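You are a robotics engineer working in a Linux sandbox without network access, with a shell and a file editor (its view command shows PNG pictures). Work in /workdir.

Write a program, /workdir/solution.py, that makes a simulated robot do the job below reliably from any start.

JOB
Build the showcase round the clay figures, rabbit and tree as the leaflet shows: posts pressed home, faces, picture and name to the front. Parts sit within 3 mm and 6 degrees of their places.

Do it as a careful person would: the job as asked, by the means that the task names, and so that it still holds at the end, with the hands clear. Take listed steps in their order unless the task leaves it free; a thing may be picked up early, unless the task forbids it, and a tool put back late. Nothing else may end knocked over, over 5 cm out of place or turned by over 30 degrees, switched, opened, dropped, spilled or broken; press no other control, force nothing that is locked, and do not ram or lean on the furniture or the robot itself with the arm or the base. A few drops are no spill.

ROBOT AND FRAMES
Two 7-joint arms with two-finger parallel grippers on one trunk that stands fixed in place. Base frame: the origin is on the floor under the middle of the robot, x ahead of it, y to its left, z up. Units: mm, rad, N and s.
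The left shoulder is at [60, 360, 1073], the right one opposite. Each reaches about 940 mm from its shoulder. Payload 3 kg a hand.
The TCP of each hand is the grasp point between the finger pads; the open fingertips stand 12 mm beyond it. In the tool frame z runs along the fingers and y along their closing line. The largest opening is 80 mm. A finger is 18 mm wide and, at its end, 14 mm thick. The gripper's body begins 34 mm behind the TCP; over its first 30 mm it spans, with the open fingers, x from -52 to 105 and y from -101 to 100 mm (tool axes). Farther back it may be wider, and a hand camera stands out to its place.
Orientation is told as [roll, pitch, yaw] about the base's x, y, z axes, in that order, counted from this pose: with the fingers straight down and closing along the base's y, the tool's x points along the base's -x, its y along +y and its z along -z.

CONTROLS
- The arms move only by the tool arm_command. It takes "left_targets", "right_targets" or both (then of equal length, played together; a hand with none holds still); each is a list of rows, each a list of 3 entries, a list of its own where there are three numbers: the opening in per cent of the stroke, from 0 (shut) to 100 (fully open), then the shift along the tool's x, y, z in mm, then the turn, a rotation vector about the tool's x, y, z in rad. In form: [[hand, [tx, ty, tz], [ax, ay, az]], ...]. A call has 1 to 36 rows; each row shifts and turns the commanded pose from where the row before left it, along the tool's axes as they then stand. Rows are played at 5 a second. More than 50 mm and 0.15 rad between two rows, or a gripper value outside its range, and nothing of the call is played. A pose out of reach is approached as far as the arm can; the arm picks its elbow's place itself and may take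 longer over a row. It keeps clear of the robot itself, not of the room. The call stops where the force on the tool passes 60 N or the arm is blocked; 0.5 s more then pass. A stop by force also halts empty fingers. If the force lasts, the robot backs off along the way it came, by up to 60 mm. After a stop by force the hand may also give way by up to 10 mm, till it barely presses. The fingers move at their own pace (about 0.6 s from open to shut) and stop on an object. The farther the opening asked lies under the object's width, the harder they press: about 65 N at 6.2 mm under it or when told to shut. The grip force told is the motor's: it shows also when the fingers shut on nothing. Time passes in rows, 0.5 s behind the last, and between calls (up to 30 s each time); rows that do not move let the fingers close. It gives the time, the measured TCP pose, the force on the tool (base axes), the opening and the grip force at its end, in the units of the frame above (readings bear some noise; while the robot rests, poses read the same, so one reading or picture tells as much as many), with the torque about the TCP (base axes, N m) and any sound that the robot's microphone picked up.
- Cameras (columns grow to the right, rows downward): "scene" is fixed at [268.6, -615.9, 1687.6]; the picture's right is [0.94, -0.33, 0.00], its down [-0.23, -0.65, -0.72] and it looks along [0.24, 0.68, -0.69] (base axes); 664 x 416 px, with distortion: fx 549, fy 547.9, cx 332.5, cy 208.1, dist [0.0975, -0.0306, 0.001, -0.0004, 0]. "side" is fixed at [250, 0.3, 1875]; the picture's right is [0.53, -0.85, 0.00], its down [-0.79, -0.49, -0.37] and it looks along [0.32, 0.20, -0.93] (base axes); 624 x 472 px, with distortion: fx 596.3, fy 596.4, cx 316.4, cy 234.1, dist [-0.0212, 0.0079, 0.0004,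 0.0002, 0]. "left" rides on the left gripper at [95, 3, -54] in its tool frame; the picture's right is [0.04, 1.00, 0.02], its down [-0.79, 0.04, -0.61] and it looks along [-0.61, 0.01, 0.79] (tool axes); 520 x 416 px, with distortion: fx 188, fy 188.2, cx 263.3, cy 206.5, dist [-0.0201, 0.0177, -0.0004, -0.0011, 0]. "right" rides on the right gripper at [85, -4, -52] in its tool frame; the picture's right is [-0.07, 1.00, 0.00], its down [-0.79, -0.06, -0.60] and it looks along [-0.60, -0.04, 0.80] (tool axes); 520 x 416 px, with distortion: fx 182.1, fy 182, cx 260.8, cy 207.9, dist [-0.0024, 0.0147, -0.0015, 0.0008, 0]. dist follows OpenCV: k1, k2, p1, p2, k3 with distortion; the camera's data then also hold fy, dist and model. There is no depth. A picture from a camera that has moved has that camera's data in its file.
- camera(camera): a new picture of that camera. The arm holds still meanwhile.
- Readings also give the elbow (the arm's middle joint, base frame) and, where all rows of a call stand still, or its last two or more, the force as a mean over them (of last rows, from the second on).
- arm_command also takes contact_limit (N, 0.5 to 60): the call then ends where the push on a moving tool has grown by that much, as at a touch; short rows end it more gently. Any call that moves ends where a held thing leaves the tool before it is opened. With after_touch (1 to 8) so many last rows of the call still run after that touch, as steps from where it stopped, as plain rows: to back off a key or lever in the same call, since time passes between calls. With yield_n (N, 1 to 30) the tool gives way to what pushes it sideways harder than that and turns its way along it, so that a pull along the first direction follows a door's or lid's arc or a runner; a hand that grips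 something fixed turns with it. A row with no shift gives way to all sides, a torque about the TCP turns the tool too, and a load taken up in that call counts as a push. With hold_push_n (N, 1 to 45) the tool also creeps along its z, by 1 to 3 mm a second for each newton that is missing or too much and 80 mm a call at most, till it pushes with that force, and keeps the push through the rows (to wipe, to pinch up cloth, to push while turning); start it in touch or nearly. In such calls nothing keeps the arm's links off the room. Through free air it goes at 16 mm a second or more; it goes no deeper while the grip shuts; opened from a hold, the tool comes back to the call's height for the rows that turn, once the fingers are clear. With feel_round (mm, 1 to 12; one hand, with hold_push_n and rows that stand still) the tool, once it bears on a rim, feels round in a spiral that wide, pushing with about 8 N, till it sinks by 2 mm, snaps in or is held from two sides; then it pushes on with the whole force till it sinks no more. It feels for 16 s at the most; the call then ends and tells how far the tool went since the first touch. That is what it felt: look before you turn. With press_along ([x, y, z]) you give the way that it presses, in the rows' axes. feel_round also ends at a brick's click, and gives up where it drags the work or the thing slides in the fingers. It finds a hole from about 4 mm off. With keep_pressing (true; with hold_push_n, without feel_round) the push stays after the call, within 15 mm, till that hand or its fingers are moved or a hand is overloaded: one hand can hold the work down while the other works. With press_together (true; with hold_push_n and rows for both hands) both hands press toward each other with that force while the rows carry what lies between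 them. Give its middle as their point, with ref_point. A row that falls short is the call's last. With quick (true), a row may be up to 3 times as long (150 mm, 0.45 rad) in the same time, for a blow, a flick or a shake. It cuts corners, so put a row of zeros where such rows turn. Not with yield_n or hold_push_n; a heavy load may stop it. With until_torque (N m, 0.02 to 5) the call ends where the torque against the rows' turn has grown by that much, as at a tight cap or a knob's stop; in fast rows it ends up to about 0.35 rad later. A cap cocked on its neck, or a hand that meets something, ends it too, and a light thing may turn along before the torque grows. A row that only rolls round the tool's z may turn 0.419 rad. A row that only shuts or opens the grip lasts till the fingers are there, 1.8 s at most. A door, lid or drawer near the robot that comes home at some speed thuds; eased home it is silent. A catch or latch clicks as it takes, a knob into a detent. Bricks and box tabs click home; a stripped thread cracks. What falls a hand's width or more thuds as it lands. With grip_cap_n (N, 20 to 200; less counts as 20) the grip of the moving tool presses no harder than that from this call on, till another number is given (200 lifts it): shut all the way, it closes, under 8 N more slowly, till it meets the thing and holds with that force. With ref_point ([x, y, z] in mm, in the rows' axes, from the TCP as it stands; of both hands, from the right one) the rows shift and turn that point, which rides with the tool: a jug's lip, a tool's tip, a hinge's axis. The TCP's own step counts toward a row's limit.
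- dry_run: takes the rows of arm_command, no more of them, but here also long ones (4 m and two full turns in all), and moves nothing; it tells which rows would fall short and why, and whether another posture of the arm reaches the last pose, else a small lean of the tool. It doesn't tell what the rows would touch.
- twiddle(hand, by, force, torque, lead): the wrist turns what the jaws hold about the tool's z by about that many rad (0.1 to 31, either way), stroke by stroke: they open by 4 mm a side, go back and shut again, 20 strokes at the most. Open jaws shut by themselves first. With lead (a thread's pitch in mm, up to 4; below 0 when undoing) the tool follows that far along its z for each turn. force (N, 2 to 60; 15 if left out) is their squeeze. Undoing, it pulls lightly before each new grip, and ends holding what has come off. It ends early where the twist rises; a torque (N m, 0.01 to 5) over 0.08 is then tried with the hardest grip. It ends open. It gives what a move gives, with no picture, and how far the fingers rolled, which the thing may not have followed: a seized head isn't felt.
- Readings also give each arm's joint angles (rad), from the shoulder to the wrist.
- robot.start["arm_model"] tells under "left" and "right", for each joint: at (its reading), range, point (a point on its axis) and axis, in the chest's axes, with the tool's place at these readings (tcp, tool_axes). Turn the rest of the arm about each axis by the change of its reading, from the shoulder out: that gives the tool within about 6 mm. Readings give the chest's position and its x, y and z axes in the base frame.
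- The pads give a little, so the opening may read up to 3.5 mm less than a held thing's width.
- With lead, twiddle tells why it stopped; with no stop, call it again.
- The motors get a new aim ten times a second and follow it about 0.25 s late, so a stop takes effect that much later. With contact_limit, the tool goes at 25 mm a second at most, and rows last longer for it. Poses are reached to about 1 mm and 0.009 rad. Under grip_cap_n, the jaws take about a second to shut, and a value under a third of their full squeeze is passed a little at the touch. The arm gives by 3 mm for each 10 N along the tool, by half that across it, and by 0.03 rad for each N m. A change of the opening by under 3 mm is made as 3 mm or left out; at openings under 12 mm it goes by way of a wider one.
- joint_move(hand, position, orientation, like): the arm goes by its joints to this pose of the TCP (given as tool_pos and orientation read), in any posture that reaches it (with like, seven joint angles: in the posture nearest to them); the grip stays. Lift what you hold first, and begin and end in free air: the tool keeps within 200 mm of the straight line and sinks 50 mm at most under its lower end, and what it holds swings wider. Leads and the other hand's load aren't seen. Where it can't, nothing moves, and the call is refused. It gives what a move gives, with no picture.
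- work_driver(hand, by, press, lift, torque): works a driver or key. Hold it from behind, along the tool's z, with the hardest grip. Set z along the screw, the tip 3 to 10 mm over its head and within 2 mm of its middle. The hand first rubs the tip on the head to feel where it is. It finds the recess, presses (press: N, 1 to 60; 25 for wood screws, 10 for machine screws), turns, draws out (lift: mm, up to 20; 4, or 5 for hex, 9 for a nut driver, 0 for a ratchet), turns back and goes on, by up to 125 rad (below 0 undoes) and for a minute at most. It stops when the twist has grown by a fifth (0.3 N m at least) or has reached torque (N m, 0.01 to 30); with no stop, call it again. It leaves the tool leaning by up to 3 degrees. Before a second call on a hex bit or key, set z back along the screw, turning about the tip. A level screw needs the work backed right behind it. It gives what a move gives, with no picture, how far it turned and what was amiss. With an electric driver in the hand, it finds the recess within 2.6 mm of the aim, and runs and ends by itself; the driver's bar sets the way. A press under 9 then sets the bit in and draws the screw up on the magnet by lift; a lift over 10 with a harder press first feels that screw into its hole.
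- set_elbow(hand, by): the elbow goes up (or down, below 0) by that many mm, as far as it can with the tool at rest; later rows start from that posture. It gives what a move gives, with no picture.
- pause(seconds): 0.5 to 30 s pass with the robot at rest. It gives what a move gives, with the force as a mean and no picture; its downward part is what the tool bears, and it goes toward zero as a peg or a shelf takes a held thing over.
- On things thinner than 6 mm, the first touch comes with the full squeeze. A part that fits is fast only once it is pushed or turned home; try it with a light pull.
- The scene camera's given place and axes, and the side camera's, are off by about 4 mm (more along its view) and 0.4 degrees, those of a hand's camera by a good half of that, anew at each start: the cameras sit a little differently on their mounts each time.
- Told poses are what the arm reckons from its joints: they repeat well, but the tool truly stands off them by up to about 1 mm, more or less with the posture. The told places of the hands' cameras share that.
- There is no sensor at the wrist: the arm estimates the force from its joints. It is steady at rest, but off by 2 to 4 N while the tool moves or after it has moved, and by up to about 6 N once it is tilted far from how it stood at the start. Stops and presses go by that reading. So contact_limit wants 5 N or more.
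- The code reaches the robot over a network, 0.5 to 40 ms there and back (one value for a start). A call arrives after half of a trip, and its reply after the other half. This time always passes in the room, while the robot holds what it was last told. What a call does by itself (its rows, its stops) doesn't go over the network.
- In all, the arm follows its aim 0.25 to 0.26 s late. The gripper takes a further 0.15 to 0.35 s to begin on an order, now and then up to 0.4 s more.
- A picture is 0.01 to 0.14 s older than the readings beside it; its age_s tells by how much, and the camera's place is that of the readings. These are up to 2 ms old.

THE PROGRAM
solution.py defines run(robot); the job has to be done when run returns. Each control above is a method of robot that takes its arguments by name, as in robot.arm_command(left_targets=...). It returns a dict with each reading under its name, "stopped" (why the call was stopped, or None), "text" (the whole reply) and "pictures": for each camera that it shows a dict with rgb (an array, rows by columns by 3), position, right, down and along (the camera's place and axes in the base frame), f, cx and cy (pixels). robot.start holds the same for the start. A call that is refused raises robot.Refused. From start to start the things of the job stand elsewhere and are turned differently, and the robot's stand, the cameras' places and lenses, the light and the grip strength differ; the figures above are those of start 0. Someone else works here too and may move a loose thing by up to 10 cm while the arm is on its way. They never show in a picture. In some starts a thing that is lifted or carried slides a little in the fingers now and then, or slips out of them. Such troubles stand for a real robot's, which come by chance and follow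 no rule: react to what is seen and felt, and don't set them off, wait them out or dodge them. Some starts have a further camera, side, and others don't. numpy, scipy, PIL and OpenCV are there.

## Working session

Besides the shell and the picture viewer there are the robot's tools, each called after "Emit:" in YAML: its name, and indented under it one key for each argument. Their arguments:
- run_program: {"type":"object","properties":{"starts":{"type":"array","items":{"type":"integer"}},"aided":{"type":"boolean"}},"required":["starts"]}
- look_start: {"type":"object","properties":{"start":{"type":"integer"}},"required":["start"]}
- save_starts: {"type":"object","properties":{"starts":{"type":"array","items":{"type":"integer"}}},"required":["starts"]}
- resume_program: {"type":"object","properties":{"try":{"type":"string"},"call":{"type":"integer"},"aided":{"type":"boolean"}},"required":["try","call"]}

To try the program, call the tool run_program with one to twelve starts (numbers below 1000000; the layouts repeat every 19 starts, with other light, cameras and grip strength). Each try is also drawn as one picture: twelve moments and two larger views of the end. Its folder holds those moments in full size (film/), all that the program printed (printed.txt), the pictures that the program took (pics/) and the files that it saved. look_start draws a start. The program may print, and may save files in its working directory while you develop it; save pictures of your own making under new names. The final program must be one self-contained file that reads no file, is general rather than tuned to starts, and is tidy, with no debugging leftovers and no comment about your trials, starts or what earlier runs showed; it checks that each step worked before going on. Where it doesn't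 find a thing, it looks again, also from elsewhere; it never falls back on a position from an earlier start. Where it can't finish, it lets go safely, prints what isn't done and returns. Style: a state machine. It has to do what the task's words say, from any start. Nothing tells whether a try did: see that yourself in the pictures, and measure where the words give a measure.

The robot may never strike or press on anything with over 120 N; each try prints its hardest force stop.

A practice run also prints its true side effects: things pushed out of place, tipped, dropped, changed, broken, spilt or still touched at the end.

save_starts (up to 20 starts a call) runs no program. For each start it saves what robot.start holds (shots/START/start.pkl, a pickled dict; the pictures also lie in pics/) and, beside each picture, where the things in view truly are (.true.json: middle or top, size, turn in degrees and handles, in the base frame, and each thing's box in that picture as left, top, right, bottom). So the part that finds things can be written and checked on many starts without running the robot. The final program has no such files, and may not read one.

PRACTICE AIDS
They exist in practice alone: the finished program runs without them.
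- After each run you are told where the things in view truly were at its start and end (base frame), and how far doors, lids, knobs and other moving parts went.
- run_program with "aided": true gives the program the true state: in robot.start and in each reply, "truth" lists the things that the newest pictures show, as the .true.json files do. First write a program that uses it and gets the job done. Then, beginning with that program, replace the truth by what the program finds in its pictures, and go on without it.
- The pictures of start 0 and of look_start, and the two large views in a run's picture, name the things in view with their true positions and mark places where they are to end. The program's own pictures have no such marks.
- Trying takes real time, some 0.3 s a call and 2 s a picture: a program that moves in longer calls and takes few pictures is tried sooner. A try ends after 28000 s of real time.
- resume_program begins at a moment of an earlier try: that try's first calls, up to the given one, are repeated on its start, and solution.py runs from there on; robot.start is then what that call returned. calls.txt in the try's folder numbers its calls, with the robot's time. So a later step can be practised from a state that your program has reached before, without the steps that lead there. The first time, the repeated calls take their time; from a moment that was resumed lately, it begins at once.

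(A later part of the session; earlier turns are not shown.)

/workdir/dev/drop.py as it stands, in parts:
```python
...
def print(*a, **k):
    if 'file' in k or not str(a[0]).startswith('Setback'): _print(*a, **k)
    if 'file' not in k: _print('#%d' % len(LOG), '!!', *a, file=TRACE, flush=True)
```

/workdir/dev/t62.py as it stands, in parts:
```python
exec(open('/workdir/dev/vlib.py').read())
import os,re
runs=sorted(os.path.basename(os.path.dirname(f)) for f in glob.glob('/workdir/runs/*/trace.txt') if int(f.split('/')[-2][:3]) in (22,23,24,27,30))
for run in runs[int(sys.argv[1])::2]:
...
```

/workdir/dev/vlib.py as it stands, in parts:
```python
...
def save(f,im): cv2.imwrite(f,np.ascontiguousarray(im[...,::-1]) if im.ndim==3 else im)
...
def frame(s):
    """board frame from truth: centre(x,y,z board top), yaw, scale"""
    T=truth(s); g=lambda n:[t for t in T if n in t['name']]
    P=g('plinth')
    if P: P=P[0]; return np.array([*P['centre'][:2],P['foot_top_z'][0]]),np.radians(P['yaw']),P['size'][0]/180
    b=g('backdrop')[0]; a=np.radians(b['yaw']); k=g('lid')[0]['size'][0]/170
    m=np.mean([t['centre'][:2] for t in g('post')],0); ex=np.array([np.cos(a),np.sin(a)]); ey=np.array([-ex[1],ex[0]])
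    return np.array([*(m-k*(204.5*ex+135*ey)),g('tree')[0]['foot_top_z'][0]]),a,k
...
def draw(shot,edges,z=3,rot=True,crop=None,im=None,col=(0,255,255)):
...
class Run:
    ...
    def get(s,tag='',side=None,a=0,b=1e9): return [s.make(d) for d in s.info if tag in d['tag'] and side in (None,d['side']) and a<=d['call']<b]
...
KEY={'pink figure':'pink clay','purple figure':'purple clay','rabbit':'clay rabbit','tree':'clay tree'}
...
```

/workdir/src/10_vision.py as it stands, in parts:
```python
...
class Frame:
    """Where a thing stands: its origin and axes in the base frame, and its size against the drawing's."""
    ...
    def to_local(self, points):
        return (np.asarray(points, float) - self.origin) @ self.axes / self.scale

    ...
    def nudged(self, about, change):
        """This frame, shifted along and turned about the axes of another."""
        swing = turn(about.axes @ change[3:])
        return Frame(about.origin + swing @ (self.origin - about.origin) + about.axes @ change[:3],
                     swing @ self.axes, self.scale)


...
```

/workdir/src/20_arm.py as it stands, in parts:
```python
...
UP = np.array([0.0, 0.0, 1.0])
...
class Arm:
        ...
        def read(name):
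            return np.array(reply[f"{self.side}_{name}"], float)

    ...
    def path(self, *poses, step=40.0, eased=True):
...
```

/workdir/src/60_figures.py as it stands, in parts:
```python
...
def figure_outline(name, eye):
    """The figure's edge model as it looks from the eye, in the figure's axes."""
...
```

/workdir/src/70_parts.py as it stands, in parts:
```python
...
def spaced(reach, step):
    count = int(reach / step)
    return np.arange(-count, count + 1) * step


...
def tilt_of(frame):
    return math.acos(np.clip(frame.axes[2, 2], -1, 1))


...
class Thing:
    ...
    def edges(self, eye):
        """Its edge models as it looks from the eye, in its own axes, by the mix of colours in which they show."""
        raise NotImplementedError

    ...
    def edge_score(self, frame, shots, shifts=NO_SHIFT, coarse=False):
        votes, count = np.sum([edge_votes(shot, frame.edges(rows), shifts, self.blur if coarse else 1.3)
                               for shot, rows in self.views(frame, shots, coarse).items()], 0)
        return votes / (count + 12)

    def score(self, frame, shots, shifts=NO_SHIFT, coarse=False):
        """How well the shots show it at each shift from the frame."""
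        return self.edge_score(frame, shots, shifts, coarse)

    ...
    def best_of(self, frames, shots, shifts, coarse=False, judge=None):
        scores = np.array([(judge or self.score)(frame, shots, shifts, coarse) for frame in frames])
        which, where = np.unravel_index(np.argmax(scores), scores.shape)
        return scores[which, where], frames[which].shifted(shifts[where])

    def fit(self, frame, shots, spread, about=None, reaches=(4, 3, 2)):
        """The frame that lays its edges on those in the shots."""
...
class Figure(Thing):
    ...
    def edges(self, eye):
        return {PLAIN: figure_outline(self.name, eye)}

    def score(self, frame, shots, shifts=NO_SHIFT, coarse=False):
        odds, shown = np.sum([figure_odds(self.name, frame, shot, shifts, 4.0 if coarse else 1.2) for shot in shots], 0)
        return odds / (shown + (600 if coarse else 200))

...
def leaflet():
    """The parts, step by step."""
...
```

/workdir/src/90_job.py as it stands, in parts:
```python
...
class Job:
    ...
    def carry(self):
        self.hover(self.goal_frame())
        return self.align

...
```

Emit:
run_program:
  starts: [517,519,503,520,513,514]
  aided: true

```text
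start 517: the program ran to its end; ended at 1100 s after 547 calls; force stops 0; side effects: none; picture: runs/031_start517/film.png
truly, at the start (base frame, mm): pink clay figure middle [831.0, 207.0, 792.0], turned 39.0 degrees; purple clay figure middle [651.0, 342.0, 792.0], turned -155.0 degrees; green clay tree middle [617.0, 249.0, 794.0], turned 174.0 degrees; white clay rabbit middle [622.0, 294.0, 778.0], turned 76.0 degrees; painted blue backdrop middle [775.0, 308.0, 803.0], turned -88.0 degrees; wide clear pane middle [817.0, 309.0, 803.0], turned -88.0 degrees; narrow clear pane middle [733.0, 306.0, 803.0], turned -88.0 degrees; narrow clear pane middle [691.0, 305.0, 803.0], turned -88.0 degrees; showcase lid middle [655.0, -87.0, 775.0], turned -66.0 degrees; gold name plate middle [769.0, -67.0, 769.0], turned 92.0 degrees; grooved corner post middle [824.0, 0.0, 813.0], turned 92.0 degrees; grooved corner post middle [825.0, -43.0, 813.0], turned 92.0 degrees; grooved corner post middle [826.0, -86.0, 813.0], turned -91.0 degrees; grooved corner post middle [827.0, -129.0, 813.0], turned 92.0 degrees; oblong showcase plinth middle [694.0, 123.0, 765.0], turned -88.0 degrees; showcase work board middle [722.0, 119.0, 756.0], turned -88.0 degrees
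truly, at the end (base frame, mm): pink clay figure middle [696.0, 161.0, 807.0], turned -89.0 degrees; purple clay figure middle [697.0, 122.0, 807.0], turned -89.0 degrees; green clay tree middle [726.0, 82.0, 810.0], turned -150.0 degrees; white clay rabbit middle [684.0, 81.0, 794.0], turned -88.0 degrees; painted blue backdrop middle [751.0, 123.0, 821.0], turned -88.0 degrees; wide clear pane middle [658.0, 121.0, 821.0], turned -88.0 degrees; narrow clear pane middle [703.0, 193.0, 821.0], turned 2.0 degrees; narrow clear pane middle [707.0, 53.0, 821.0], turned 2.0 degrees; showcase lid middle [704.0, 122.0, 880.0], turned 91.0 degrees; gold name plate middle [637.0, 121.0, 780.0], turned -89.0 degrees; grooved corner post middle [749.0, 194.0, 821.0], turned -178.0 degrees; grooved corner post middle [753.0, 54.0, 821.0], turned 91.0 degrees; grooved corner post middle [659.0, 51.0, 821.0], turned 2.0 degrees; grooved corner post middle [656.0, 192.0, 821.0], turned 92.0 degrees; apple doll arm middle [798.0, 549.0, 764.0], turned -88.0 degrees; pink doll bodice middle [808.0, 624.0, 768.0], turned -88.0 degrees
Setback: the post slipped out of the fingers
The showcase is built.
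cpu 126 calls 547 shots 154

start 519: the program ran to its end; ended at 1926 s after 844 calls; force stops 0; side effects: none; picture: runs/031_start519/film.png
truly, at the start (base frame, mm): pink clay figure middle [607.0, 228.0, 795.0], turned 159.0 degrees; purple clay figure middle [632.0, 160.0, 795.0], turned 11.0 degrees; green clay tree middle [620.0, 105.0, 797.0], turned 169.0 degrees; white clay rabbit middle [835.0, 67.0, 780.0], turned 36.0 degrees; painted blue backdrop middle [823.0, 172.0, 807.0], turned -91.0 degrees; wide clear pane middle [777.0, 173.0, 807.0], turned -91.0 degrees; narrow clear pane middle [732.0, 174.0, 807.0], turned -91.0 degrees; narrow clear pane middle [686.0, 175.0, 807.0], turned -91.0 degrees; showcase lid middle [638.0, -245.0, 777.0], turned -113.0 degrees; gold name plate middle [749.0, -234.0, 771.0], turned 89.0 degrees; grooved corner post middle [812.0, -164.0, 818.0], turned 89.0 degrees; grooved corner post middle [811.0, -211.0, 818.0], turned 5.0 degrees; grooved corner post middle [810.0, -257.0, 818.0], turned 89.0 degrees; grooved corner post middle [809.0, -304.0, 818.0], turned 89.0 degrees; oblong showcase plinth middle [678.0, -23.0, 766.0], turned -91.0 degrees; showcase work board middle [709.0, -29.0, 756.0], turned -91.0 degrees
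truly, at the end (base frame, mm): pink clay figure middle [681.0, 15.0, 812.0], turned -90.0 degrees; purple clay figure middle [679.0, -28.0, 812.0], turned -91.0 degrees; green clay tree middle [709.0, -74.0, 814.0], turned -133.0 degrees; white clay rabbit middle [663.0, -72.0, 797.0], turned -91.0 degrees; painted blue backdrop middle [739.0, -29.0, 827.0], turned -91.0 degrees; wide clear pane middle [637.0, -26.0, 827.0], turned -92.0 degrees; narrow clear pane middle [687.0, -104.0, 827.0], turned -2.0 degrees; narrow clear pane middle [691.0, 48.0, 827.0], turned -2.0 degrees; showcase lid middle [688.0, -27.0, 891.0], turned -91.0 degrees; gold name plate middle [615.0, -26.0, 783.0], turned -91.0 degrees; grooved corner post middle [639.0, 49.0, 827.0], turned 179.0 degrees; grooved corner post middle [635.0, -103.0, 827.0], turned -1.0 degrees; grooved corner post middle [741.0, 47.0, 827.0], turned 178.0 degrees; grooved corner post middle [737.0, -106.0, 827.0], turned 88.0 degrees; pink doll bodice middle [817.0, 465.0, 768.0], turned -91.0 degrees; teal t-shirt middle [843.0, -523.0, 764.0], its own corners (two of the hem, then the upper outer ends) [[792.0, -545.0, 745.0], [847.0, -517.0, 744.0], [874.0, -585.0, 743.0], [802.0, -407.0, 744.0]], the middle of its top edge [890.0, -489.0, 744.0], 22% lying open
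Setback: the rabbit is not where it was put
Setback: the right arm did not get there (stopped in row 13 (right hand): the held thing left the tool; the commanded pose is now the measured one)
Setback: there is no room to take the post
Setback: the right arm did not get there (stopped in row 5 (right hand): the held thing left the tool; the commanded pose is now the measured one)
Setback: the post has slid in the fingers
Setback: the post has slid in the fingers
Setback: the post has slid in the fingers
Setback: the post has slid in the fingers
The showcase is built.
cpu 592 calls 844 shots 245

start 503: the program ran to its end; ended at 1068 s after 549 calls; force stops 0; side effects: none; picture: runs/031_start503/film.png
truly, at the start (base frame, mm): pink clay figure middle [445.0, 333.0, 788.0], turned 170.0 degrees; purple clay figure middle [451.0, 404.0, 788.0], turned 81.0 degrees; green clay tree middle [483.0, 294.0, 790.0], turned 68.0 degrees; white clay rabbit middle [646.0, 299.0, 774.0], turned 21.0 degrees; painted blue backdrop middle [639.0, 390.0, 799.0], turned -77.0 degrees; wide clear pane middle [598.0, 381.0, 799.0], turned -77.0 degrees; narrow clear pane middle [558.0, 371.0, 799.0], turned -77.0 degrees; narrow clear pane middle [517.0, 362.0, 799.0], turned -77.0 degrees; showcase lid middle [573.0, -10.0, 772.0], turned 10.0 degrees; gold name plate middle [666.0, 17.0, 766.0], turned 103.0 degrees; grooved corner post middle [706.0, 92.0, 809.0], turned 103.0 degrees; grooved corner post middle [715.0, 51.0, 809.0], turned 103.0 degrees; grooved corner post middle [725.0, 10.0, 809.0], turned 111.0 degrees; grooved corner post middle [734.0, -32.0, 809.0], turned 103.0 degrees; apple doll arm middle [571.0, 617.0, 761.0],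 turned -77.0 degrees; oblong showcase plinth middle [556.0, 186.0, 761.0], turned -77.0 degrees
truly, at the end (base frame, mm): pink clay figure middle [550.0, 224.0, 803.0], turned -78.0 degrees; purple clay figure middle [558.0, 186.0, 803.0], turned -79.0 degrees; green clay tree middle [595.0, 152.0, 805.0], turned 96.0 degrees; white clay rabbit middle [553.0, 143.0, 790.0], turned -76.0 degrees; painted blue backdrop middle [611.0, 197.0, 817.0], turned -77.0 degrees; wide clear pane middle [520.0, 177.0, 817.0], turned -77.0 degrees; narrow clear pane middle [549.0, 255.0, 817.0], turned 13.0 degrees; narrow clear pane middle [580.0, 120.0, 817.0], turned 13.0 degrees; showcase lid middle [566.0, 188.0, 875.0], turned -77.0 degrees; gold name plate middle [500.0, 173.0, 777.0], turned -78.0 degrees; grooved corner post middle [536.0, 110.0, 817.0], turned -167.0 degrees; grooved corner post middle [626.0, 130.0, 817.0], turned 103.0 degrees; grooved corner post middle [505.0, 245.0, 817.0], turned 103.0 degrees; grooved corner post middle [595.0, 265.0, 817.0], turned 103.0 degrees; apple doll arm middle [571.0, 617.0, 761.0], turned -77.0 degrees; red hat flower middle [656.0, 586.0, 757.0], turned -77.0 degrees
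Setback: the right arm did not get there (stopped in row 6 (right hand): the held thing left the tool; the commanded pose is now the measured one)
The showcase is built.
cpu 89 calls 549 shots 155

start 520: the program ran to its end; ended at 982 s after 503 calls; force stops 0; side effects: none; picture: runs/031_start520/film.png
truly, at the start (base frame, mm): pink clay figure middle [643.0, 204.0, 784.0], turned 118.0 degrees; purple clay figure middle [606.0, 128.0, 784.0], turned 30.0 degrees; green clay tree middle [607.0, 82.0, 787.0], turned -47.0 degrees; white clay rabbit middle [762.0, -50.0, 770.0], turned 129.0 degrees; painted blue backdrop middle [816.0, 110.0, 797.0], turned -102.0 degrees; wide clear pane middle [772.0, 119.0, 797.0], turned -102.0 degrees; narrow clear pane middle [727.0, 128.0, 797.0], turned -102.0 degrees; narrow clear pane middle [683.0, 138.0, 797.0], turned -102.0 degrees; showcase lid middle [558.0, -247.0, 767.0], turned -103.0 degrees; gold name plate middle [671.0, -273.0, 760.0], turned 78.0 degrees; grooved corner post middle [745.0, -216.0, 808.0], turned 78.0 degrees; grooved corner post middle [736.0, -261.0, 808.0], turned 78.0 degrees; grooved corner post middle [726.0, -307.0, 808.0], turned 81.0 degrees; grooved corner post middle [716.0, -352.0, 808.0], turned 81.0 degrees; oblong showcase plinth middle [640.0, -54.0, 755.0], turned -102.0 degrees; showcase work board middle [668.0, -66.0, 746.0], turned -102.0 degrees
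truly, at the end (base frame, mm): pink clay figure middle [648.0, -13.0, 802.0], turned -100.0 degrees; purple clay figure middle [640.0, -55.0, 802.0], turned -102.0 degrees; green clay tree middle [662.0, -104.0, 804.0], turned 10.0 degrees; white clay rabbit middle [616.0, -95.0, 787.0], turned -101.0 degrees; painted blue backdrop middle [697.0, -65.0, 816.0], turned -102.0 degrees; wide clear pane middle [598.0, -46.0, 816.0], turned -102.0 degrees; narrow clear pane middle [633.0, -130.0, 816.0], turned -12.0 degrees; narrow clear pane middle [663.0, 19.0, 816.0], turned -12.0 degrees; showcase lid middle [648.0, -56.0, 880.0], turned -101.0 degrees; gold name plate middle [577.0, -41.0, 773.0], turned -101.0 degrees; grooved corner post middle [583.0, -120.0, 816.0], turned 78.0 degrees; grooved corner post middle [614.0, 28.0, 816.0], turned 78.0 degrees; grooved corner post middle [682.0, -140.0, 816.0], turned 78.0 degrees; grooved corner post middle [713.0, 8.0, 816.0], turned 78.0 degrees; teal t-shirt middle [711.0, -576.0, 754.0], its own corners (two of the hem, then the upper outer ends) [[657.0, -588.0, 735.0], [716.0, -571.0, 734.0], [730.0, -643.0, 733.0], [692.0, -454.0, 734.0]], the middle of its top edge [763.0, -551.0, 734.0], 22% lying open; folded teal t-shirt middle [601.0, -823.0, 763.0], turned -101.0 degrees
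The showcase is built.
cpu 67 calls 503 shots 146

start 513: the program ran to its end; ended at 1059 s after 559 calls; force stops 0; side effects: none; picture: runs/031_start513/film.png
truly, at the start (base frame, mm): pink clay figure middle [745.0, 222.0, 792.0], turned 80.0 degrees; purple clay figure middle [510.0, 313.0, 792.0], turned -126.0 degrees; green clay tree middle [503.0, 264.0, 795.0], turned 67.0 degrees; white clay rabbit middle [473.0, 389.0, 777.0], turned 163.0 degrees; painted blue backdrop middle [649.0, 359.0, 805.0], turned -77.0 degrees; wide clear pane middle [693.0, 370.0, 805.0], turned -77.0 degrees; narrow clear pane middle [604.0, 349.0, 805.0], turned -77.0 degrees; narrow clear pane middle [560.0, 338.0, 805.0], turned -77.0 degrees; showcase lid middle [606.0, -63.0, 775.0], turned -159.0 degrees; gold name plate middle [725.0, -38.0, 768.0], turned 103.0 degrees; grooved corner post middle [768.0, 45.0, 816.0], turned 6.0 degrees; grooved corner post middle [778.0, -1.0, 816.0], turned -82.0 degrees; grooved corner post middle [789.0, -46.0, 816.0], turned 103.0 degrees; grooved corner post middle [800.0, -91.0, 816.0], turned 103.0 degrees; oblong showcase plinth middle [603.0, 146.0, 763.0], turned -77.0 degrees; apple doll arm middle [621.0, 588.0, 760.0], turned -77.0 degrees
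truly, at the end (base frame, mm): pink clay figure middle [597.0, 188.0, 810.0], turned -77.0 degrees; purple clay figure middle [607.0, 148.0, 810.0], turned -76.0 degrees; green clay tree middle [647.0, 111.0, 812.0], turned 98.0 degrees; white clay rabbit middle [603.0, 101.0, 795.0], turned -77.0 degrees; painted blue backdrop middle [664.0, 162.0, 824.0], turned -76.0 degrees; wide clear pane middle [566.0, 138.0, 824.0], turned -76.0 degrees; narrow clear pane middle [597.0, 223.0, 824.0], turned 14.0 degrees; narrow clear pane middle [632.0, 76.0, 824.0], turned 14.0 degrees; showcase lid middle [615.0, 150.0, 888.0], turned 104.0 degrees; gold name plate middle [544.0, 133.0, 780.0], turned -77.0 degrees; grooved corner post middle [584.0, 64.0, 824.0], turned 13.0 degrees; grooved corner post middle [548.0, 211.0, 824.0], turned 14.0 degrees; grooved corner post middle [682.0, 88.0, 824.0], turned -167.0 degrees; grooved corner post middle [646.0, 235.0, 824.0], turned 104.0 degrees; apple doll arm middle [621.0, 588.0, 760.0], turned -77.0 degrees; pink doll bodice middle [616.0, 662.0, 764.0], turned -77.0 degrees
The showcase is built.
cpu 70 calls 559 shots 146

start 514: the program ran to its end; ended at 996 s after 510 calls; force stops 0; side effects: none; picture: runs/031_start514/film.png
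truly, at the start (base frame, mm): pink clay figure middle [496.0, 311.0, 801.0], turned -147.0 degrees; purple clay figure middle [507.0, 270.0, 801.0], turned 77.0 degrees; green clay tree middle [474.0, 207.0, 804.0], turned 118.0 degrees; white clay rabbit middle [689.0, 122.0, 786.0], turned -72.0 degrees; painted blue backdrop middle [695.0, 261.0, 814.0], turned -95.0 degrees; wide clear pane middle [649.0, 265.0, 814.0], turned -95.0 degrees; narrow clear pane middle [603.0, 269.0, 814.0], turned -95.0 degrees; narrow clear pane middle [557.0, 272.0, 814.0], turned -95.0 degrees; showcase lid middle [467.0, -132.0, 784.0], turned 54.0 degrees; gold name plate middle [597.0, -142.0, 777.0], turned 85.0 degrees; grooved corner post middle [665.0, -76.0, 825.0], turned -100.0 degrees; grooved corner post middle [661.0, -123.0, 825.0], turned 85.0 degrees; grooved corner post middle [657.0, -170.0, 825.0], turned 173.0 degrees; grooved corner post middle [653.0, -217.0, 825.0], turned 0.0 degrees; teal t-shirt middle [674.0, -435.0, 770.0], its own corners (two of the hem, then the upper outer ends) [[622.0, -454.0, 751.0], [679.0, -429.0, 750.0], [702.0, -499.0, 749.0], [640.0, -316.0, 750.0]], the middle of its top edge [722.0, -403.0, 750.0], 22% lying open; red hat flower middle [758.0, 418.0, 766.0], turned -95.0 degrees
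truly, at the end (base frame, mm): pink clay figure middle [546.0, 120.0, 819.0], turned -94.0 degrees; purple clay figure middle [541.0, 77.0, 819.0], turned -95.0 degrees; green clay tree middle [568.0, 30.0, 821.0], turned 147.0 degrees; white clay rabbit middle [522.0, 33.0, 804.0], turned -94.0 degrees; painted blue backdrop middle [600.0, 71.0, 833.0], turned -95.0 degrees; wide clear pane middle [499.0, 81.0, 833.0], turned -95.0 degrees; narrow clear pane middle [543.0, -1.0, 833.0], turned -5.0 degrees; narrow clear pane middle [556.0, 153.0, 833.0], turned -5.0 degrees; showcase lid middle [549.0, 76.0, 899.0], turned 85.0 degrees; gold name plate middle [476.0, 83.0, 789.0], turned -95.0 degrees; grooved corner post middle [492.0, 4.0, 833.0], turned -95.0 degrees; grooved corner post middle [594.0, -5.0, 833.0], turned 85.0 degrees; grooved corner post middle [505.0, 157.0, 833.0], turned 175.0 degrees; grooved corner post middle [607.0, 148.0, 833.0], turned -5.0 degrees; pink doll bodice middle [704.0, 552.0, 774.0], turned -95.0 degrees; folded teal t-shirt middle [596.0, -694.0, 779.0], turned -93.0 degrees
The showcase is built.
cpu 70 calls 510 shots 146
```

```bash
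cd /workdir; f=runs/031_start519/trace.txt; grep -n '!!' $f | cut -c1-90; n=$(grep -n 'not where' $f | head -1 | cut -d: -f1); sed -n "$((n-24)),$((n+12))p" $f | cut -c1-175
```

```text
31:#69 !! Setback: the rabbit is not where it was put
222:#310 !! Setback: the right arm did not get there (stopped in row 13 (right hand): the 
238:#329 !! Setback: there is no room to take the post
262:#354 !! Setback: the right arm did not get there (stopped in row 5 (right hand): the h
286:#387 !! Setback: the post has slid in the fingers
337:#452 !! Setback: the post has slid in the fingers
361:#486 !! Setback: the post has slid in the fingers
383:#518 !! Setback: the post has slid in the fingers
650:#844 !! The showcase is built.
651:#844 !! cpu 592 calls 844 shots 245
#32    search pink figure s0.58 (-244.7 -76.6 -0.1) y-108.7 t0.0 cpu 2 | true (-244.7 -76.7 -0.0) y-110 t0
#32    search purple figure s0.58 (-179.2 -50.0 -0.0) y103.1 t0.0 cpu 1 | true (-178.6 -50.5 -0.0) y102 t0
#32 INSPECT rabbit t=62
#40    measure rabbit 4 s0.62 (-92.9 151.4 -0.1) y128.3 t0.0 d0.7 | true (-92.3 150.9 -0.1) y127 t0
#40 CHOOSE  
#42    plan right [-3.03 -4.41 38.2 ] yaw 105 pitch -0.90 goal (44.0 -13.0 17.0) y0.0 t0.0 room [ 5.39 17.9 ] slack [17. 72.] twist [2.77 0.57]
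#42 APPROACH  
#45    measure rabbit 1 s0.48 (-93.2 152.1 -0.1) y-70.6 t0.0 d0.7 | true (-91.7 152.5 0.5) y127 t0
#45 GRIP  
#49    opening 13.3 of 15.8 force 16
#49 LIFT  
#52    held rabbit s0.38 shift [0.47 0.9  0.44] turn [-2.79  0.31 -2.76] (-92.0 154.8 36.1) y127.8 t4.0 | true (-92.7 154.4 36.9) y122 t10
#52    opening 13.3 of 15.8 force 17
#52 CARRY  
#54    opening 13.3 of 15.8 force 16
#54 ALIGN  
#55    held rabbit s0.40 shift [-14.27  -0.18  11.05] turn [ 0.29 -5.31  0.09] (40.9 -13.7 29.4) y0.1 t5.1 | true (47.7 -13.5 47.7) y-6 t10
#55    measure plinth 1 s0.57 (0.4 0.5 0.1) y-0.1 t0.0 d0.7 | true (0.2 0.2 0.5) y0 t0
#55 INSERT  
#58      play 6.0 h-2.82 [ 45.1  -16.53  72.84] F [-2.7  0.6  1.8] g 13.3  
#58 RELEASE  
#61 CHECK  
#69    measure plinth 4 s0.74 (-0.1 -0.1 0.1) y0.0 t0.0 d0.8 | true (0.2 0.2 0.5) y0 t0
#69    measure rabbit 4 s-0.09 (29.5 -12.0 17.0) y62.2 t0.0 d14.6 | LIES t90 err [  0.  -13.6  10.2]
#69 !! Setback: the rabbit is not where it was put
#69 RECOVER  
#72 REVIEW  
#76    measure plinth 2 s0.69 (0.2 0.0 0.3) y0.0 t0.0 d0.4 | true (0.2 0.2 0.5) y0 t0
#76 SCAN  
#81    measure tree 2 s0.61 (-125.0 -60.1 -0.0) y3.9 t0.0 d0.1 | true (-124.3 -61.0 0.0) y-100 t0
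#81    measure pink figure 2 s0.56 (-244.7 -76.5 -0.1) y-109.5 t0.0 d0.1 | true (-244.7 -76.7 -0.0) y-110 t0
#81    measure purple figure 2 s0.58 (-179.1 -49.9 -0.0) y102.9 t0.0 d0.1 | true (-178.6 -50.5 -0.0) y102 t0
#81    search rabbit s0.37 (-250.8 145.8 -2.9) y-152.1 t117.1 cpu 13 | LIES t90 err [189.3 277.5 -46.5]
#85    search rabbit s0.71 (41.2 -13.2 32.6) y-99.4 t99.4 cpu 9 | LIES t90 err [ 2.6 -1.  -2.9]
#90    search lid s0.61 (218.5 -34.7 9.8) y158.6 t0.4 cpu 6 | true (219.2 -34.3 11.3) y-22 t0
#90    search name plate s0.57 (286.0 158.1 12.5) y78.1 t0.1 cpu 4 | true (206.0 74.5 3.4) y-180 t0
#90 INSPECT rabbit t=214
```

```bash
cd /workdir && cat > dev/pecks.py <<'EOF'
import glob,re,sys
for f in sorted(glob.glob('runs/0*_start*/trace.txt')):
    run=f.split('/')[1]
    if int(run[:3])<int(sys.argv[1]): continue
    part='';c0=None
    for l in open(f):
        m=re.match(r'#(\d+) ([A-Z_]+) ?([a-z ]*?)( t=\d+)?\s*$',l)
        if not m: continue
        if c0 and int(m[1])-c0>9: print(run,part,c0,int(m[1])-c0,m[2])
        c0=int(m[1]) if m[2]=='INSERT' else None
        if m[2]=='INSPECT': part=m[3]
EOF
python dev/pecks.py 23
```

```text
023_start402 post 256 16 PRESS
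023_start402 name plate 529 19 RELEASE
023_start404 post 226 40 RECOVER
023_start404 post 313 40 RECOVER
023_start406 name plate 495 10 RELEASE
023_start408 post 263 13 PRESS
023_start408 lid 454 16 RELEASE
023_start409 post 288 18 PRESS
023_start412 name plate 528 18 RELEASE
023_start413 rabbit 83 13 RELEASE
023_start413 post 264 40 RECOVER
023_start413 post 352 40 RECOVER
023_start414 post 259 40 PRESS
023_start414 name plate 622 42 RECOVER
024_start426 name plate 500 19 RELEASE
024_start429 wide pane 430 40 RECOVER
024_start430 wide pane 442 41 RECOVER
024_start436 post 260 13 PRESS
024_start436 name plate 504 10 RELEASE
027_start437 name plate 489 42 RECOVER
027_start441 post 288 15 PRESS
027_start444 post 287 16 PRESS
027_start467 purple figure 125 13 RELEASE
031_start513 rabbit 86 36 RELEASE
031_start513 lid 473 17 RELEASE
031_start517 post 255 17 PRESS
```

```bash
cd /workdir && f=runs/031_start513/trace.txt; awk -F'[# ]' '$2>=72 && $2<=134' $f | grep -v "^#[0-9]* [A-Z]*  *$" | cut -c1-175 | awk 'NR<14 || NR>28'; echo; awk -F'[# ]' '$2>=462 && $2<=500' $f | grep -v "^#[0-9]* [A-Z]*  *$" | cut -c1-175; echo;  awk -F'[# ]' '$2>=244 && $2<=275' runs/031_start517/trace.txt | grep -v "^#[0-9]* [A-Z]*  *$" | cut -c1-175
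```

```text
#74    measure rabbit 4 s0.64 (-262.7 -70.8 -0.1) y-120.0 t0.0 d0.7 | true (-263.9 -70.4 0.2) y-120 t0
#74    measure purple figure 4 s0.63 (-181.8 -52.1 0.1) y-49.5 t0.0 d0.7 | true (-182.4 -52.1 0.3) y-49 t0
#75    plan left [ 0.67 -1.31 24.02] yaw 22 pitch 0.45 goal (44.0 -12.9 17.0) y-0.0 t0.0 room [8.68 9.06] slack [371. 232.] twist [-0.76  1.86]
#77    measure rabbit 1 s0.56 (-262.4 -71.0 -0.2) y-121.3 t0.0 d0.4 | true (-263.9 -70.4 0.2) y-120 t0
#81    opening 17.4 of 20.2 force 18
#84    held rabbit s0.63 shift [-0.44 -0.21  0.38] turn [-0.22  3.62 -0.18] (-262.8 -70.7 38.9) y-120.0 t3.6 | true (-259.1 -71.5 39.7) y-120 t1
#84    opening 17.1 of 20.2 force 18
#85    opening 17.1 of 20.2 force 17
#86    held rabbit s0.64 shift [-0.97 -0.3   0.48] turn [-0.81  3.64  0.35] (43.9 -13.4 46.6) y-0.2 t3.9 | true (41.8 -9.5 46.8) y-0 t1
#86    measure plinth 1 s0.68 (0.5 -0.4 0.3) y0.0 t0.0 d0.7 | true (-0.8 -0.5 0.3) y-0 t0
#88      play 7.0 h7.99 [ 45.8  -14.35  48.64] F [0.9 1.8 1.1] g 17.1  
#89      play 6.0 h4.99 [ 45.63 -14.62  45.68] F [0.2 2.1 2.3] g 17.1  stopped in row 5 
#90      play 6.0 h4.89 [ 45.73 -14.64  45.58] F [0.8 1.5 2.3] g 17.1  stopped in row 4 
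#114      play 6.0 h4.99 [ 44.32 -13.3   45.68] F [1.1 1.2 1.3] g 17.1  stopped in row 3 
#116      play 6.0 h4.89 [ 43.32 -15.39  45.58] F [ 1.3 -0.2  2.1] g 17.1  stopped in row 6 
#117      play 6.0 h4.89 [ 43.15 -15.25  45.58] F [2.  0.1 2.1] g 17.1  stopped in row 4 
#119      play 6.0 h4.39 [ 44.23 -17.13  45.08] F [1.  0.4 0.4] g 17.1  stopped in row 5 
#120      play 6.0 h4.39 [ 44.45 -17.08  45.08] F [0.8 0.7 0.1] g 17.1  stopped in row 3 
#122      play 6.0 h0.09 [ 46.08 -17.47  40.84] F [ 1.9 -1.   6. ] g 17.1  
#133    measure plinth 4 s0.76 (-0.7 0.1 0.1) y-0.0 t0.1 d1.3 | true (-0.8 -0.5 0.3) y-0 t0
#133    measure rabbit 4 s0.66 (43.0 -11.9 17.1) y-0.1 t0.0 d1.1 | true (42.0 -12.7 17.1) y-0 t0

#462    plan right (0, 0, 22) yaw 0 pitch 0.00 goal (-0.9 11.7 122.0) y0.3 t0.0 room [19.28 46.73] slack [179.  53.] twist [ 0.65 -1.29]
#464    measure lid 1 s0.63 (202.0 -44.0 9.4) y97.2 t0.4 d0.6 | true (201.7 -45.2 9.9) y-82 t0
#468    opening 20.7 of 21.2 force 49
#471    held lid s0.55 shift [ 0.78 -0.01 -0.24] turn [ 0.   -0.59 -0.12] (202.3 -43.9 48.8) y97.6 t0.6 | true (201.0 -44.0 49.4) y-82 t0
#471    opening 20.7 of 21.2 force 49
#472    opening 20.7 of 21.2 force 49
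#473    held lid s0.59 shift [ 0.87  0.   -0.22] turn [ 0.07 -0.67 -0.24] (-0.5 12.0 155.4) y0.8 t0.5 | true (-0.0 12.9 155.3) y-179 t0
#473    measure plinth 1 s0.45 (-0.7 1.7 0.1) y0.4 t0.1 d0.1 | true (-0.7 1.8 -0.0) y1 t0
#475      play 7.0 h12.36 [ -0.43  13.   156.01] F [ 0.  -1.3  0.5] g 20.7  
#476      play 7.0 h6.26 [ -0.95  12.51 149.98] F [-1.3 -1.6  1.4] g 20.7  stopped in row 7 
#477      play 7.0 h5.36 [ -0.97  12.01 149.09] F [-1.1 -1.2  1.1] g 20.7  stopped in row 4 
#479      play 7.0 h5.66 [  0.42  12.29 149.39] F [-0.4 -0.8  1.4] g 20.7  stopped in row 5 
#480      play 7.0 h5.36 [  0.06  12.07 149.09] F [ 0.1 -1.5  1.7] g 20.7  stopped in row 4 
#482      play 7.0 h7.46 [ -1.28  14.12 151.17] F [ 0.1 -0.7  2.7] g 20.7  stopped in row 5 
#483      play 7.0 h6.36 [ -0.76  12.88 150.08] F [-2.9 -0.7  2. ] g 20.7  stopped in row 4 
#484      play 7.0 h6.16 [ -0.69  12.76 149.88] F [-1.6 -1.4  1.7] g 20.7  stopped in row 4 
#486      play 7.0 h5.66 [ -1.76  12.1  149.39] F [ 0.2 -0.8  0.7] g 20.7  stopped in row 6 
#487      play 7.0 h5.46 [ -1.57  12.05 149.19] F [-0.3 -0.6  0.8] g 20.7  stopped in row 4 
#489      play 7.0 h-0.14 [ -0.97  11.6  143.65] F [ 0.9 -0.5  2.2] g 20.7  stopped in row 8 
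#490      play 7.0 h-0.14 [ -1.02  11.82 143.65] F [ 0.6 -1.1  2.8] g 20.7  stopped in row 4 
#497    measure plinth 2 s0.54 (-0.8 2.1 0.0) y0.2 t0.0 d0.3 | true (-0.7 1.8 -0.0) y1 t0
#497    measure lid 2 s0.70 (-1.6 12.5 121.5) y0.2 t0.1 d1.1 | true (-1.2 12.2 122.7) y-179 t0

#244    fallen post 4 s0.62 (181.2 136.2 118.7) y-0.4 t179.9 d98.2 | true (181.8 135.9 3.6) y179 t0
#244    search post s0.61 (181.3 136.2 13.5) y-0.8 t0.1 cpu 2 | true (181.8 135.9 3.6) y179 t0
#245    plan right (0, 0, 90) yaw 0 pitch 0.30 goal (75.1 60.7 22.0) y-0.2 t0.0 room [ 6.76 13.16] slack [31. 49.] twist [-1.16 -1.3 ]
#250    opening 14.9 of 14.9 force 33
#253    held post s0.58 shift [ 1.27 -0.13  4.44] turn [ 0.07 -0.38 -0.03] (181.7 136.9 57.1) y-0.5 t0.4 | true (181.8 135.9 46.5) y179 t0
#253    opening 14.9 of 14.9 force 33
#254    opening 14.9 of 14.9 force 33
#255    held post s0.59 shift [ 0.33 -0.03 -0.26] turn [ 0.07  2.34 -0.02] (75.1 56.6 59.9) y-0.1 t2.3 | true (75.5 60.5 44.4) y179 t0
#255    measure plinth 1 s0.46 (0.2 1.0 0.1) y0.1 t0.0 d0.3 | true (-0.2 1.5 -0.7) y0 t0
#257      play 7.0 h13.60 [ 75.26  62.25 126.03] F [ 0.3 -0.8  4.1] g 14.9  
#258      play 15.0 h13.60 [ 74.83  62.36 126.03] F [ 0.6 -0.2  3.4] g 14.9  stopped in row 7 
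#259      play 15.0 h13.80 [ 74.41  62.59 126.24] F [0.  0.8 3.7] g 14.9  stopped in row 7 
#261      play 15.0 h13.80 [ 75.92  62.76 126.24] F [-0.4  2.2  2.8] g 14.9  stopped in row 8 
#262      play 15.0 h13.80 [ 75.81  62.66 126.24] F [-0.5  1.7  3.2] g 14.9  stopped in row 6 
#264      play 15.0 h13.90 [ 75.29  63.53 126.35] F [0.6 0.4 1.4] g 14.9  stopped in row 9 
#265      play 15.0 h13.90 [ 75.18  63.43 126.35] F [-0.2 -0.5  2.6] g 14.9  stopped in row 7 
#267      play 15.0 h13.40 [ 73.64  61.86 125.81] F [-0.8 -0.6  1.4] g 14.9  stopped in row 9 
#268      play 15.0 h12.20 [ 73.42  61.65 124.52] F [0.2 0.6 1.5] g 14.9  stopped in row 7 
#269      play 15.0 h12.30 [ 73.31  61.87 124.63] F [1.3 0.7 2.3] g 14.9  stopped in row 7 
#271      play 15.0 h5.80 [ 74.57  60.55 117.66] F [0.  1.  3.9] g 14.9  stopped in row 12
#272      play 15.0 h4.60 [ 74.9   61.08 116.37] F [ 0.8 -1.2  1.5] g 14.9 snap stopped in row 7 
```

```bash
cd /workdir && cat > dev/t63.py <<'EOF'
exec(open('/workdir/dev/vlib.py').read())
import os,re
runs=sorted(os.path.basename(os.path.dirname(f)) for f in glob.glob('/workdir/runs/*/trace.txt') if int(f.split('/')[-2][:3]) in (22,23,24,27,30,31))
parts=sum(leaflet(),[]); ims=[]
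for run in runs[int(sys.argv[1])::2]:
    R=Run(run); St=R.notes['states']
    for a,b in zip(St,St[1:]):
        if a['state'] not in ('lift','align') or a['part']>3: continue
        S=R.get(a=a['call'],b=b['call'])
        if not S: continue
        shot=S[0]; self=parts[a['part']]; held=Frame(*a['held'])
        frame = shot.tool.carry(held)
        swung = [frame.nudged(shot.tool, np.array([0, 0, 0, 0, swing, 0])) for swing in spaced(0.2, 0.025)]
        slid = self.best_of(swung, [shot], np.outer(np.arange(-4, 32), -UP), judge=self.edge_score)[1]
        slid2 = self.best_of(swung, [shot], np.outer(np.arange(-4, 32), -UP))[1]
        fits = [self.fit(start, [shot], self.play, shot.tool, (5, 3, 2)) for start in (frame, slid, slid2)]
        T=[t for t in shot.truth if KEY[self.name] in t['name']]
        if not T: continue
        t=T[0]
        print(run,shot.call,a['state'],self.name.split()[0],'t%d'%t['tilt'],' '.join('| %.1f e %.2f c %.2f dz %.1f t %.0f'%(np.linalg.norm(f.origin-frame.origin),self.edge_score(f,[shot])[0],self.score(f,[shot])[0],f.origin[2]-t['foot_top_z'][0],np.degrees(tilt_of(f))) for f in fits),flush=True)
        if (run,shot.call) in (('031_start519',54),('031_start519',51),('031_start513',85)):
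            im=None
            for f,c in zip(fits,((0,255,255),(255,0,0),(255,255,0))): im=draw(shot,f.edges(figure_outline(self.name,f.to_local(shot.place))),z=4,rot=False,im=im,col=c)
            save(f'/tmp/h_{run}_{shot.call}.png',im[600:1500,650:1450][::-1,::-1])
EOF
export OMP_NUM_THREADS=1; time (python dev/t63.py 0 > /tmp/p0.txt & python dev/t63.py 1 > /tmp/p1.txt; wait); cat /tmp/p0.txt /tmp/p1.txt > /tmp/p.txt; wc -l /tmp/p.txt; awk '$19>$9+0.06 || $29>$9+0.06 || $9<0.42' /tmp/p.txt; python -c "
import cv2,glob,numpy as np
cv2.imwrite('/tmp/m.png',np.hstack([cv2.resize(cv2.imread(f),None,fx=.7,fy=.7,interpolation=cv2.INTER_AREA) for f in sorted(glob.glob('/tmp/h_031*.png'))]))"
```

```text
390 /tmp/p.txt
023_start399 81 lift rabbit t1 | 1.4 e 0.27 c 0.91 dz 1.6 t 0 | 13.0 e 0.41 c 1.08 dz -11.7 t 1 | 13.0 e 0.41 c 1.08 dz -11.7 t 1
023_start402 50 lift rabbit t5 | 2.2 e 0.32 c 0.98 dz 1.5 t 2 | 7.7 e 0.40 c 1.03 dz -0.5 t 14 | 4.1 e 0.41 c 1.01 dz 2.0 t 10
027_start440 50 lift rabbit t5 | 0.6 e 0.33 c 0.79 dz 1.8 t 2 | 2.5 e 0.34 c 0.86 dz 1.2 t 6 | 4.2 e 0.41 c 0.90 dz 0.8 t 11
027_start440 53 align rabbit t5 | 1.5 e 0.41 c 0.91 dz 1.7 t 3 | 4.4 e 0.40 c 0.96 dz 1.3 t 11 | 4.4 e 0.41 c 0.96 dz 1.3 t 11
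027_start444 50 lift rabbit t0 | 0.6 e 0.35 c 0.91 dz -0.2 t 0 | 3.9 e 0.37 c 0.89 dz 0.7 t 10 | 1.8 e 0.30 c 0.91 dz 0.3 t 6
027_start444 52 align rabbit t0 | 0.5 e 0.29 c 0.87 dz 0.0 t 0 | 29.7 e 0.32 c -0.64 dz -29.9 t 8 | 2.5 e 0.29 c 0.90 dz 1.1 t 8
022_start392 123 align pink t2 | 3.4 e 0.37 c 1.27 dz 0.4 t 3 | 12.1 e 0.34 c 0.88 dz -4.7 t 11 | 3.1 e 0.40 c 1.31 dz -0.0 t 2
027_start446 82 align rabbit t4 | 1.0 e 0.31 c 0.36 dz 1.5 t 1 | 25.0 e 0.43 c -0.29 dz -23.5 t 3 | 4.1 e 0.35 c 0.41 dz -1.5 t 8
030_start517 109 lift tree t102 | 1.1 e 0.32 c 1.05 dz 43.6 t 105 | 3.6 e 0.31 c 1.04 dz 47.4 t 115 | 0.5 e 0.25 c 1.07 dz 43.8 t 115
031_start519 51 lift rabbit t10 | 3.9 e 0.34 c 0.40 dz -0.7 t 4 | 17.8 e 0.38 c 0.18 dz -18.0 t 5 | 31.0 e 0.40 c 0.57 dz -31.4 t 4
031_start519 54 align rabbit t10 | 0.6 e 0.29 c 0.55 dz -0.1 t 0 | 18.8 e 0.40 c 0.47 dz -18.5 t 5 | 31.0 e 0.36 c 0.88 dz -30.9 t 4
real	2m10.247s
user	4m10.200s
sys	0m1.267s
```

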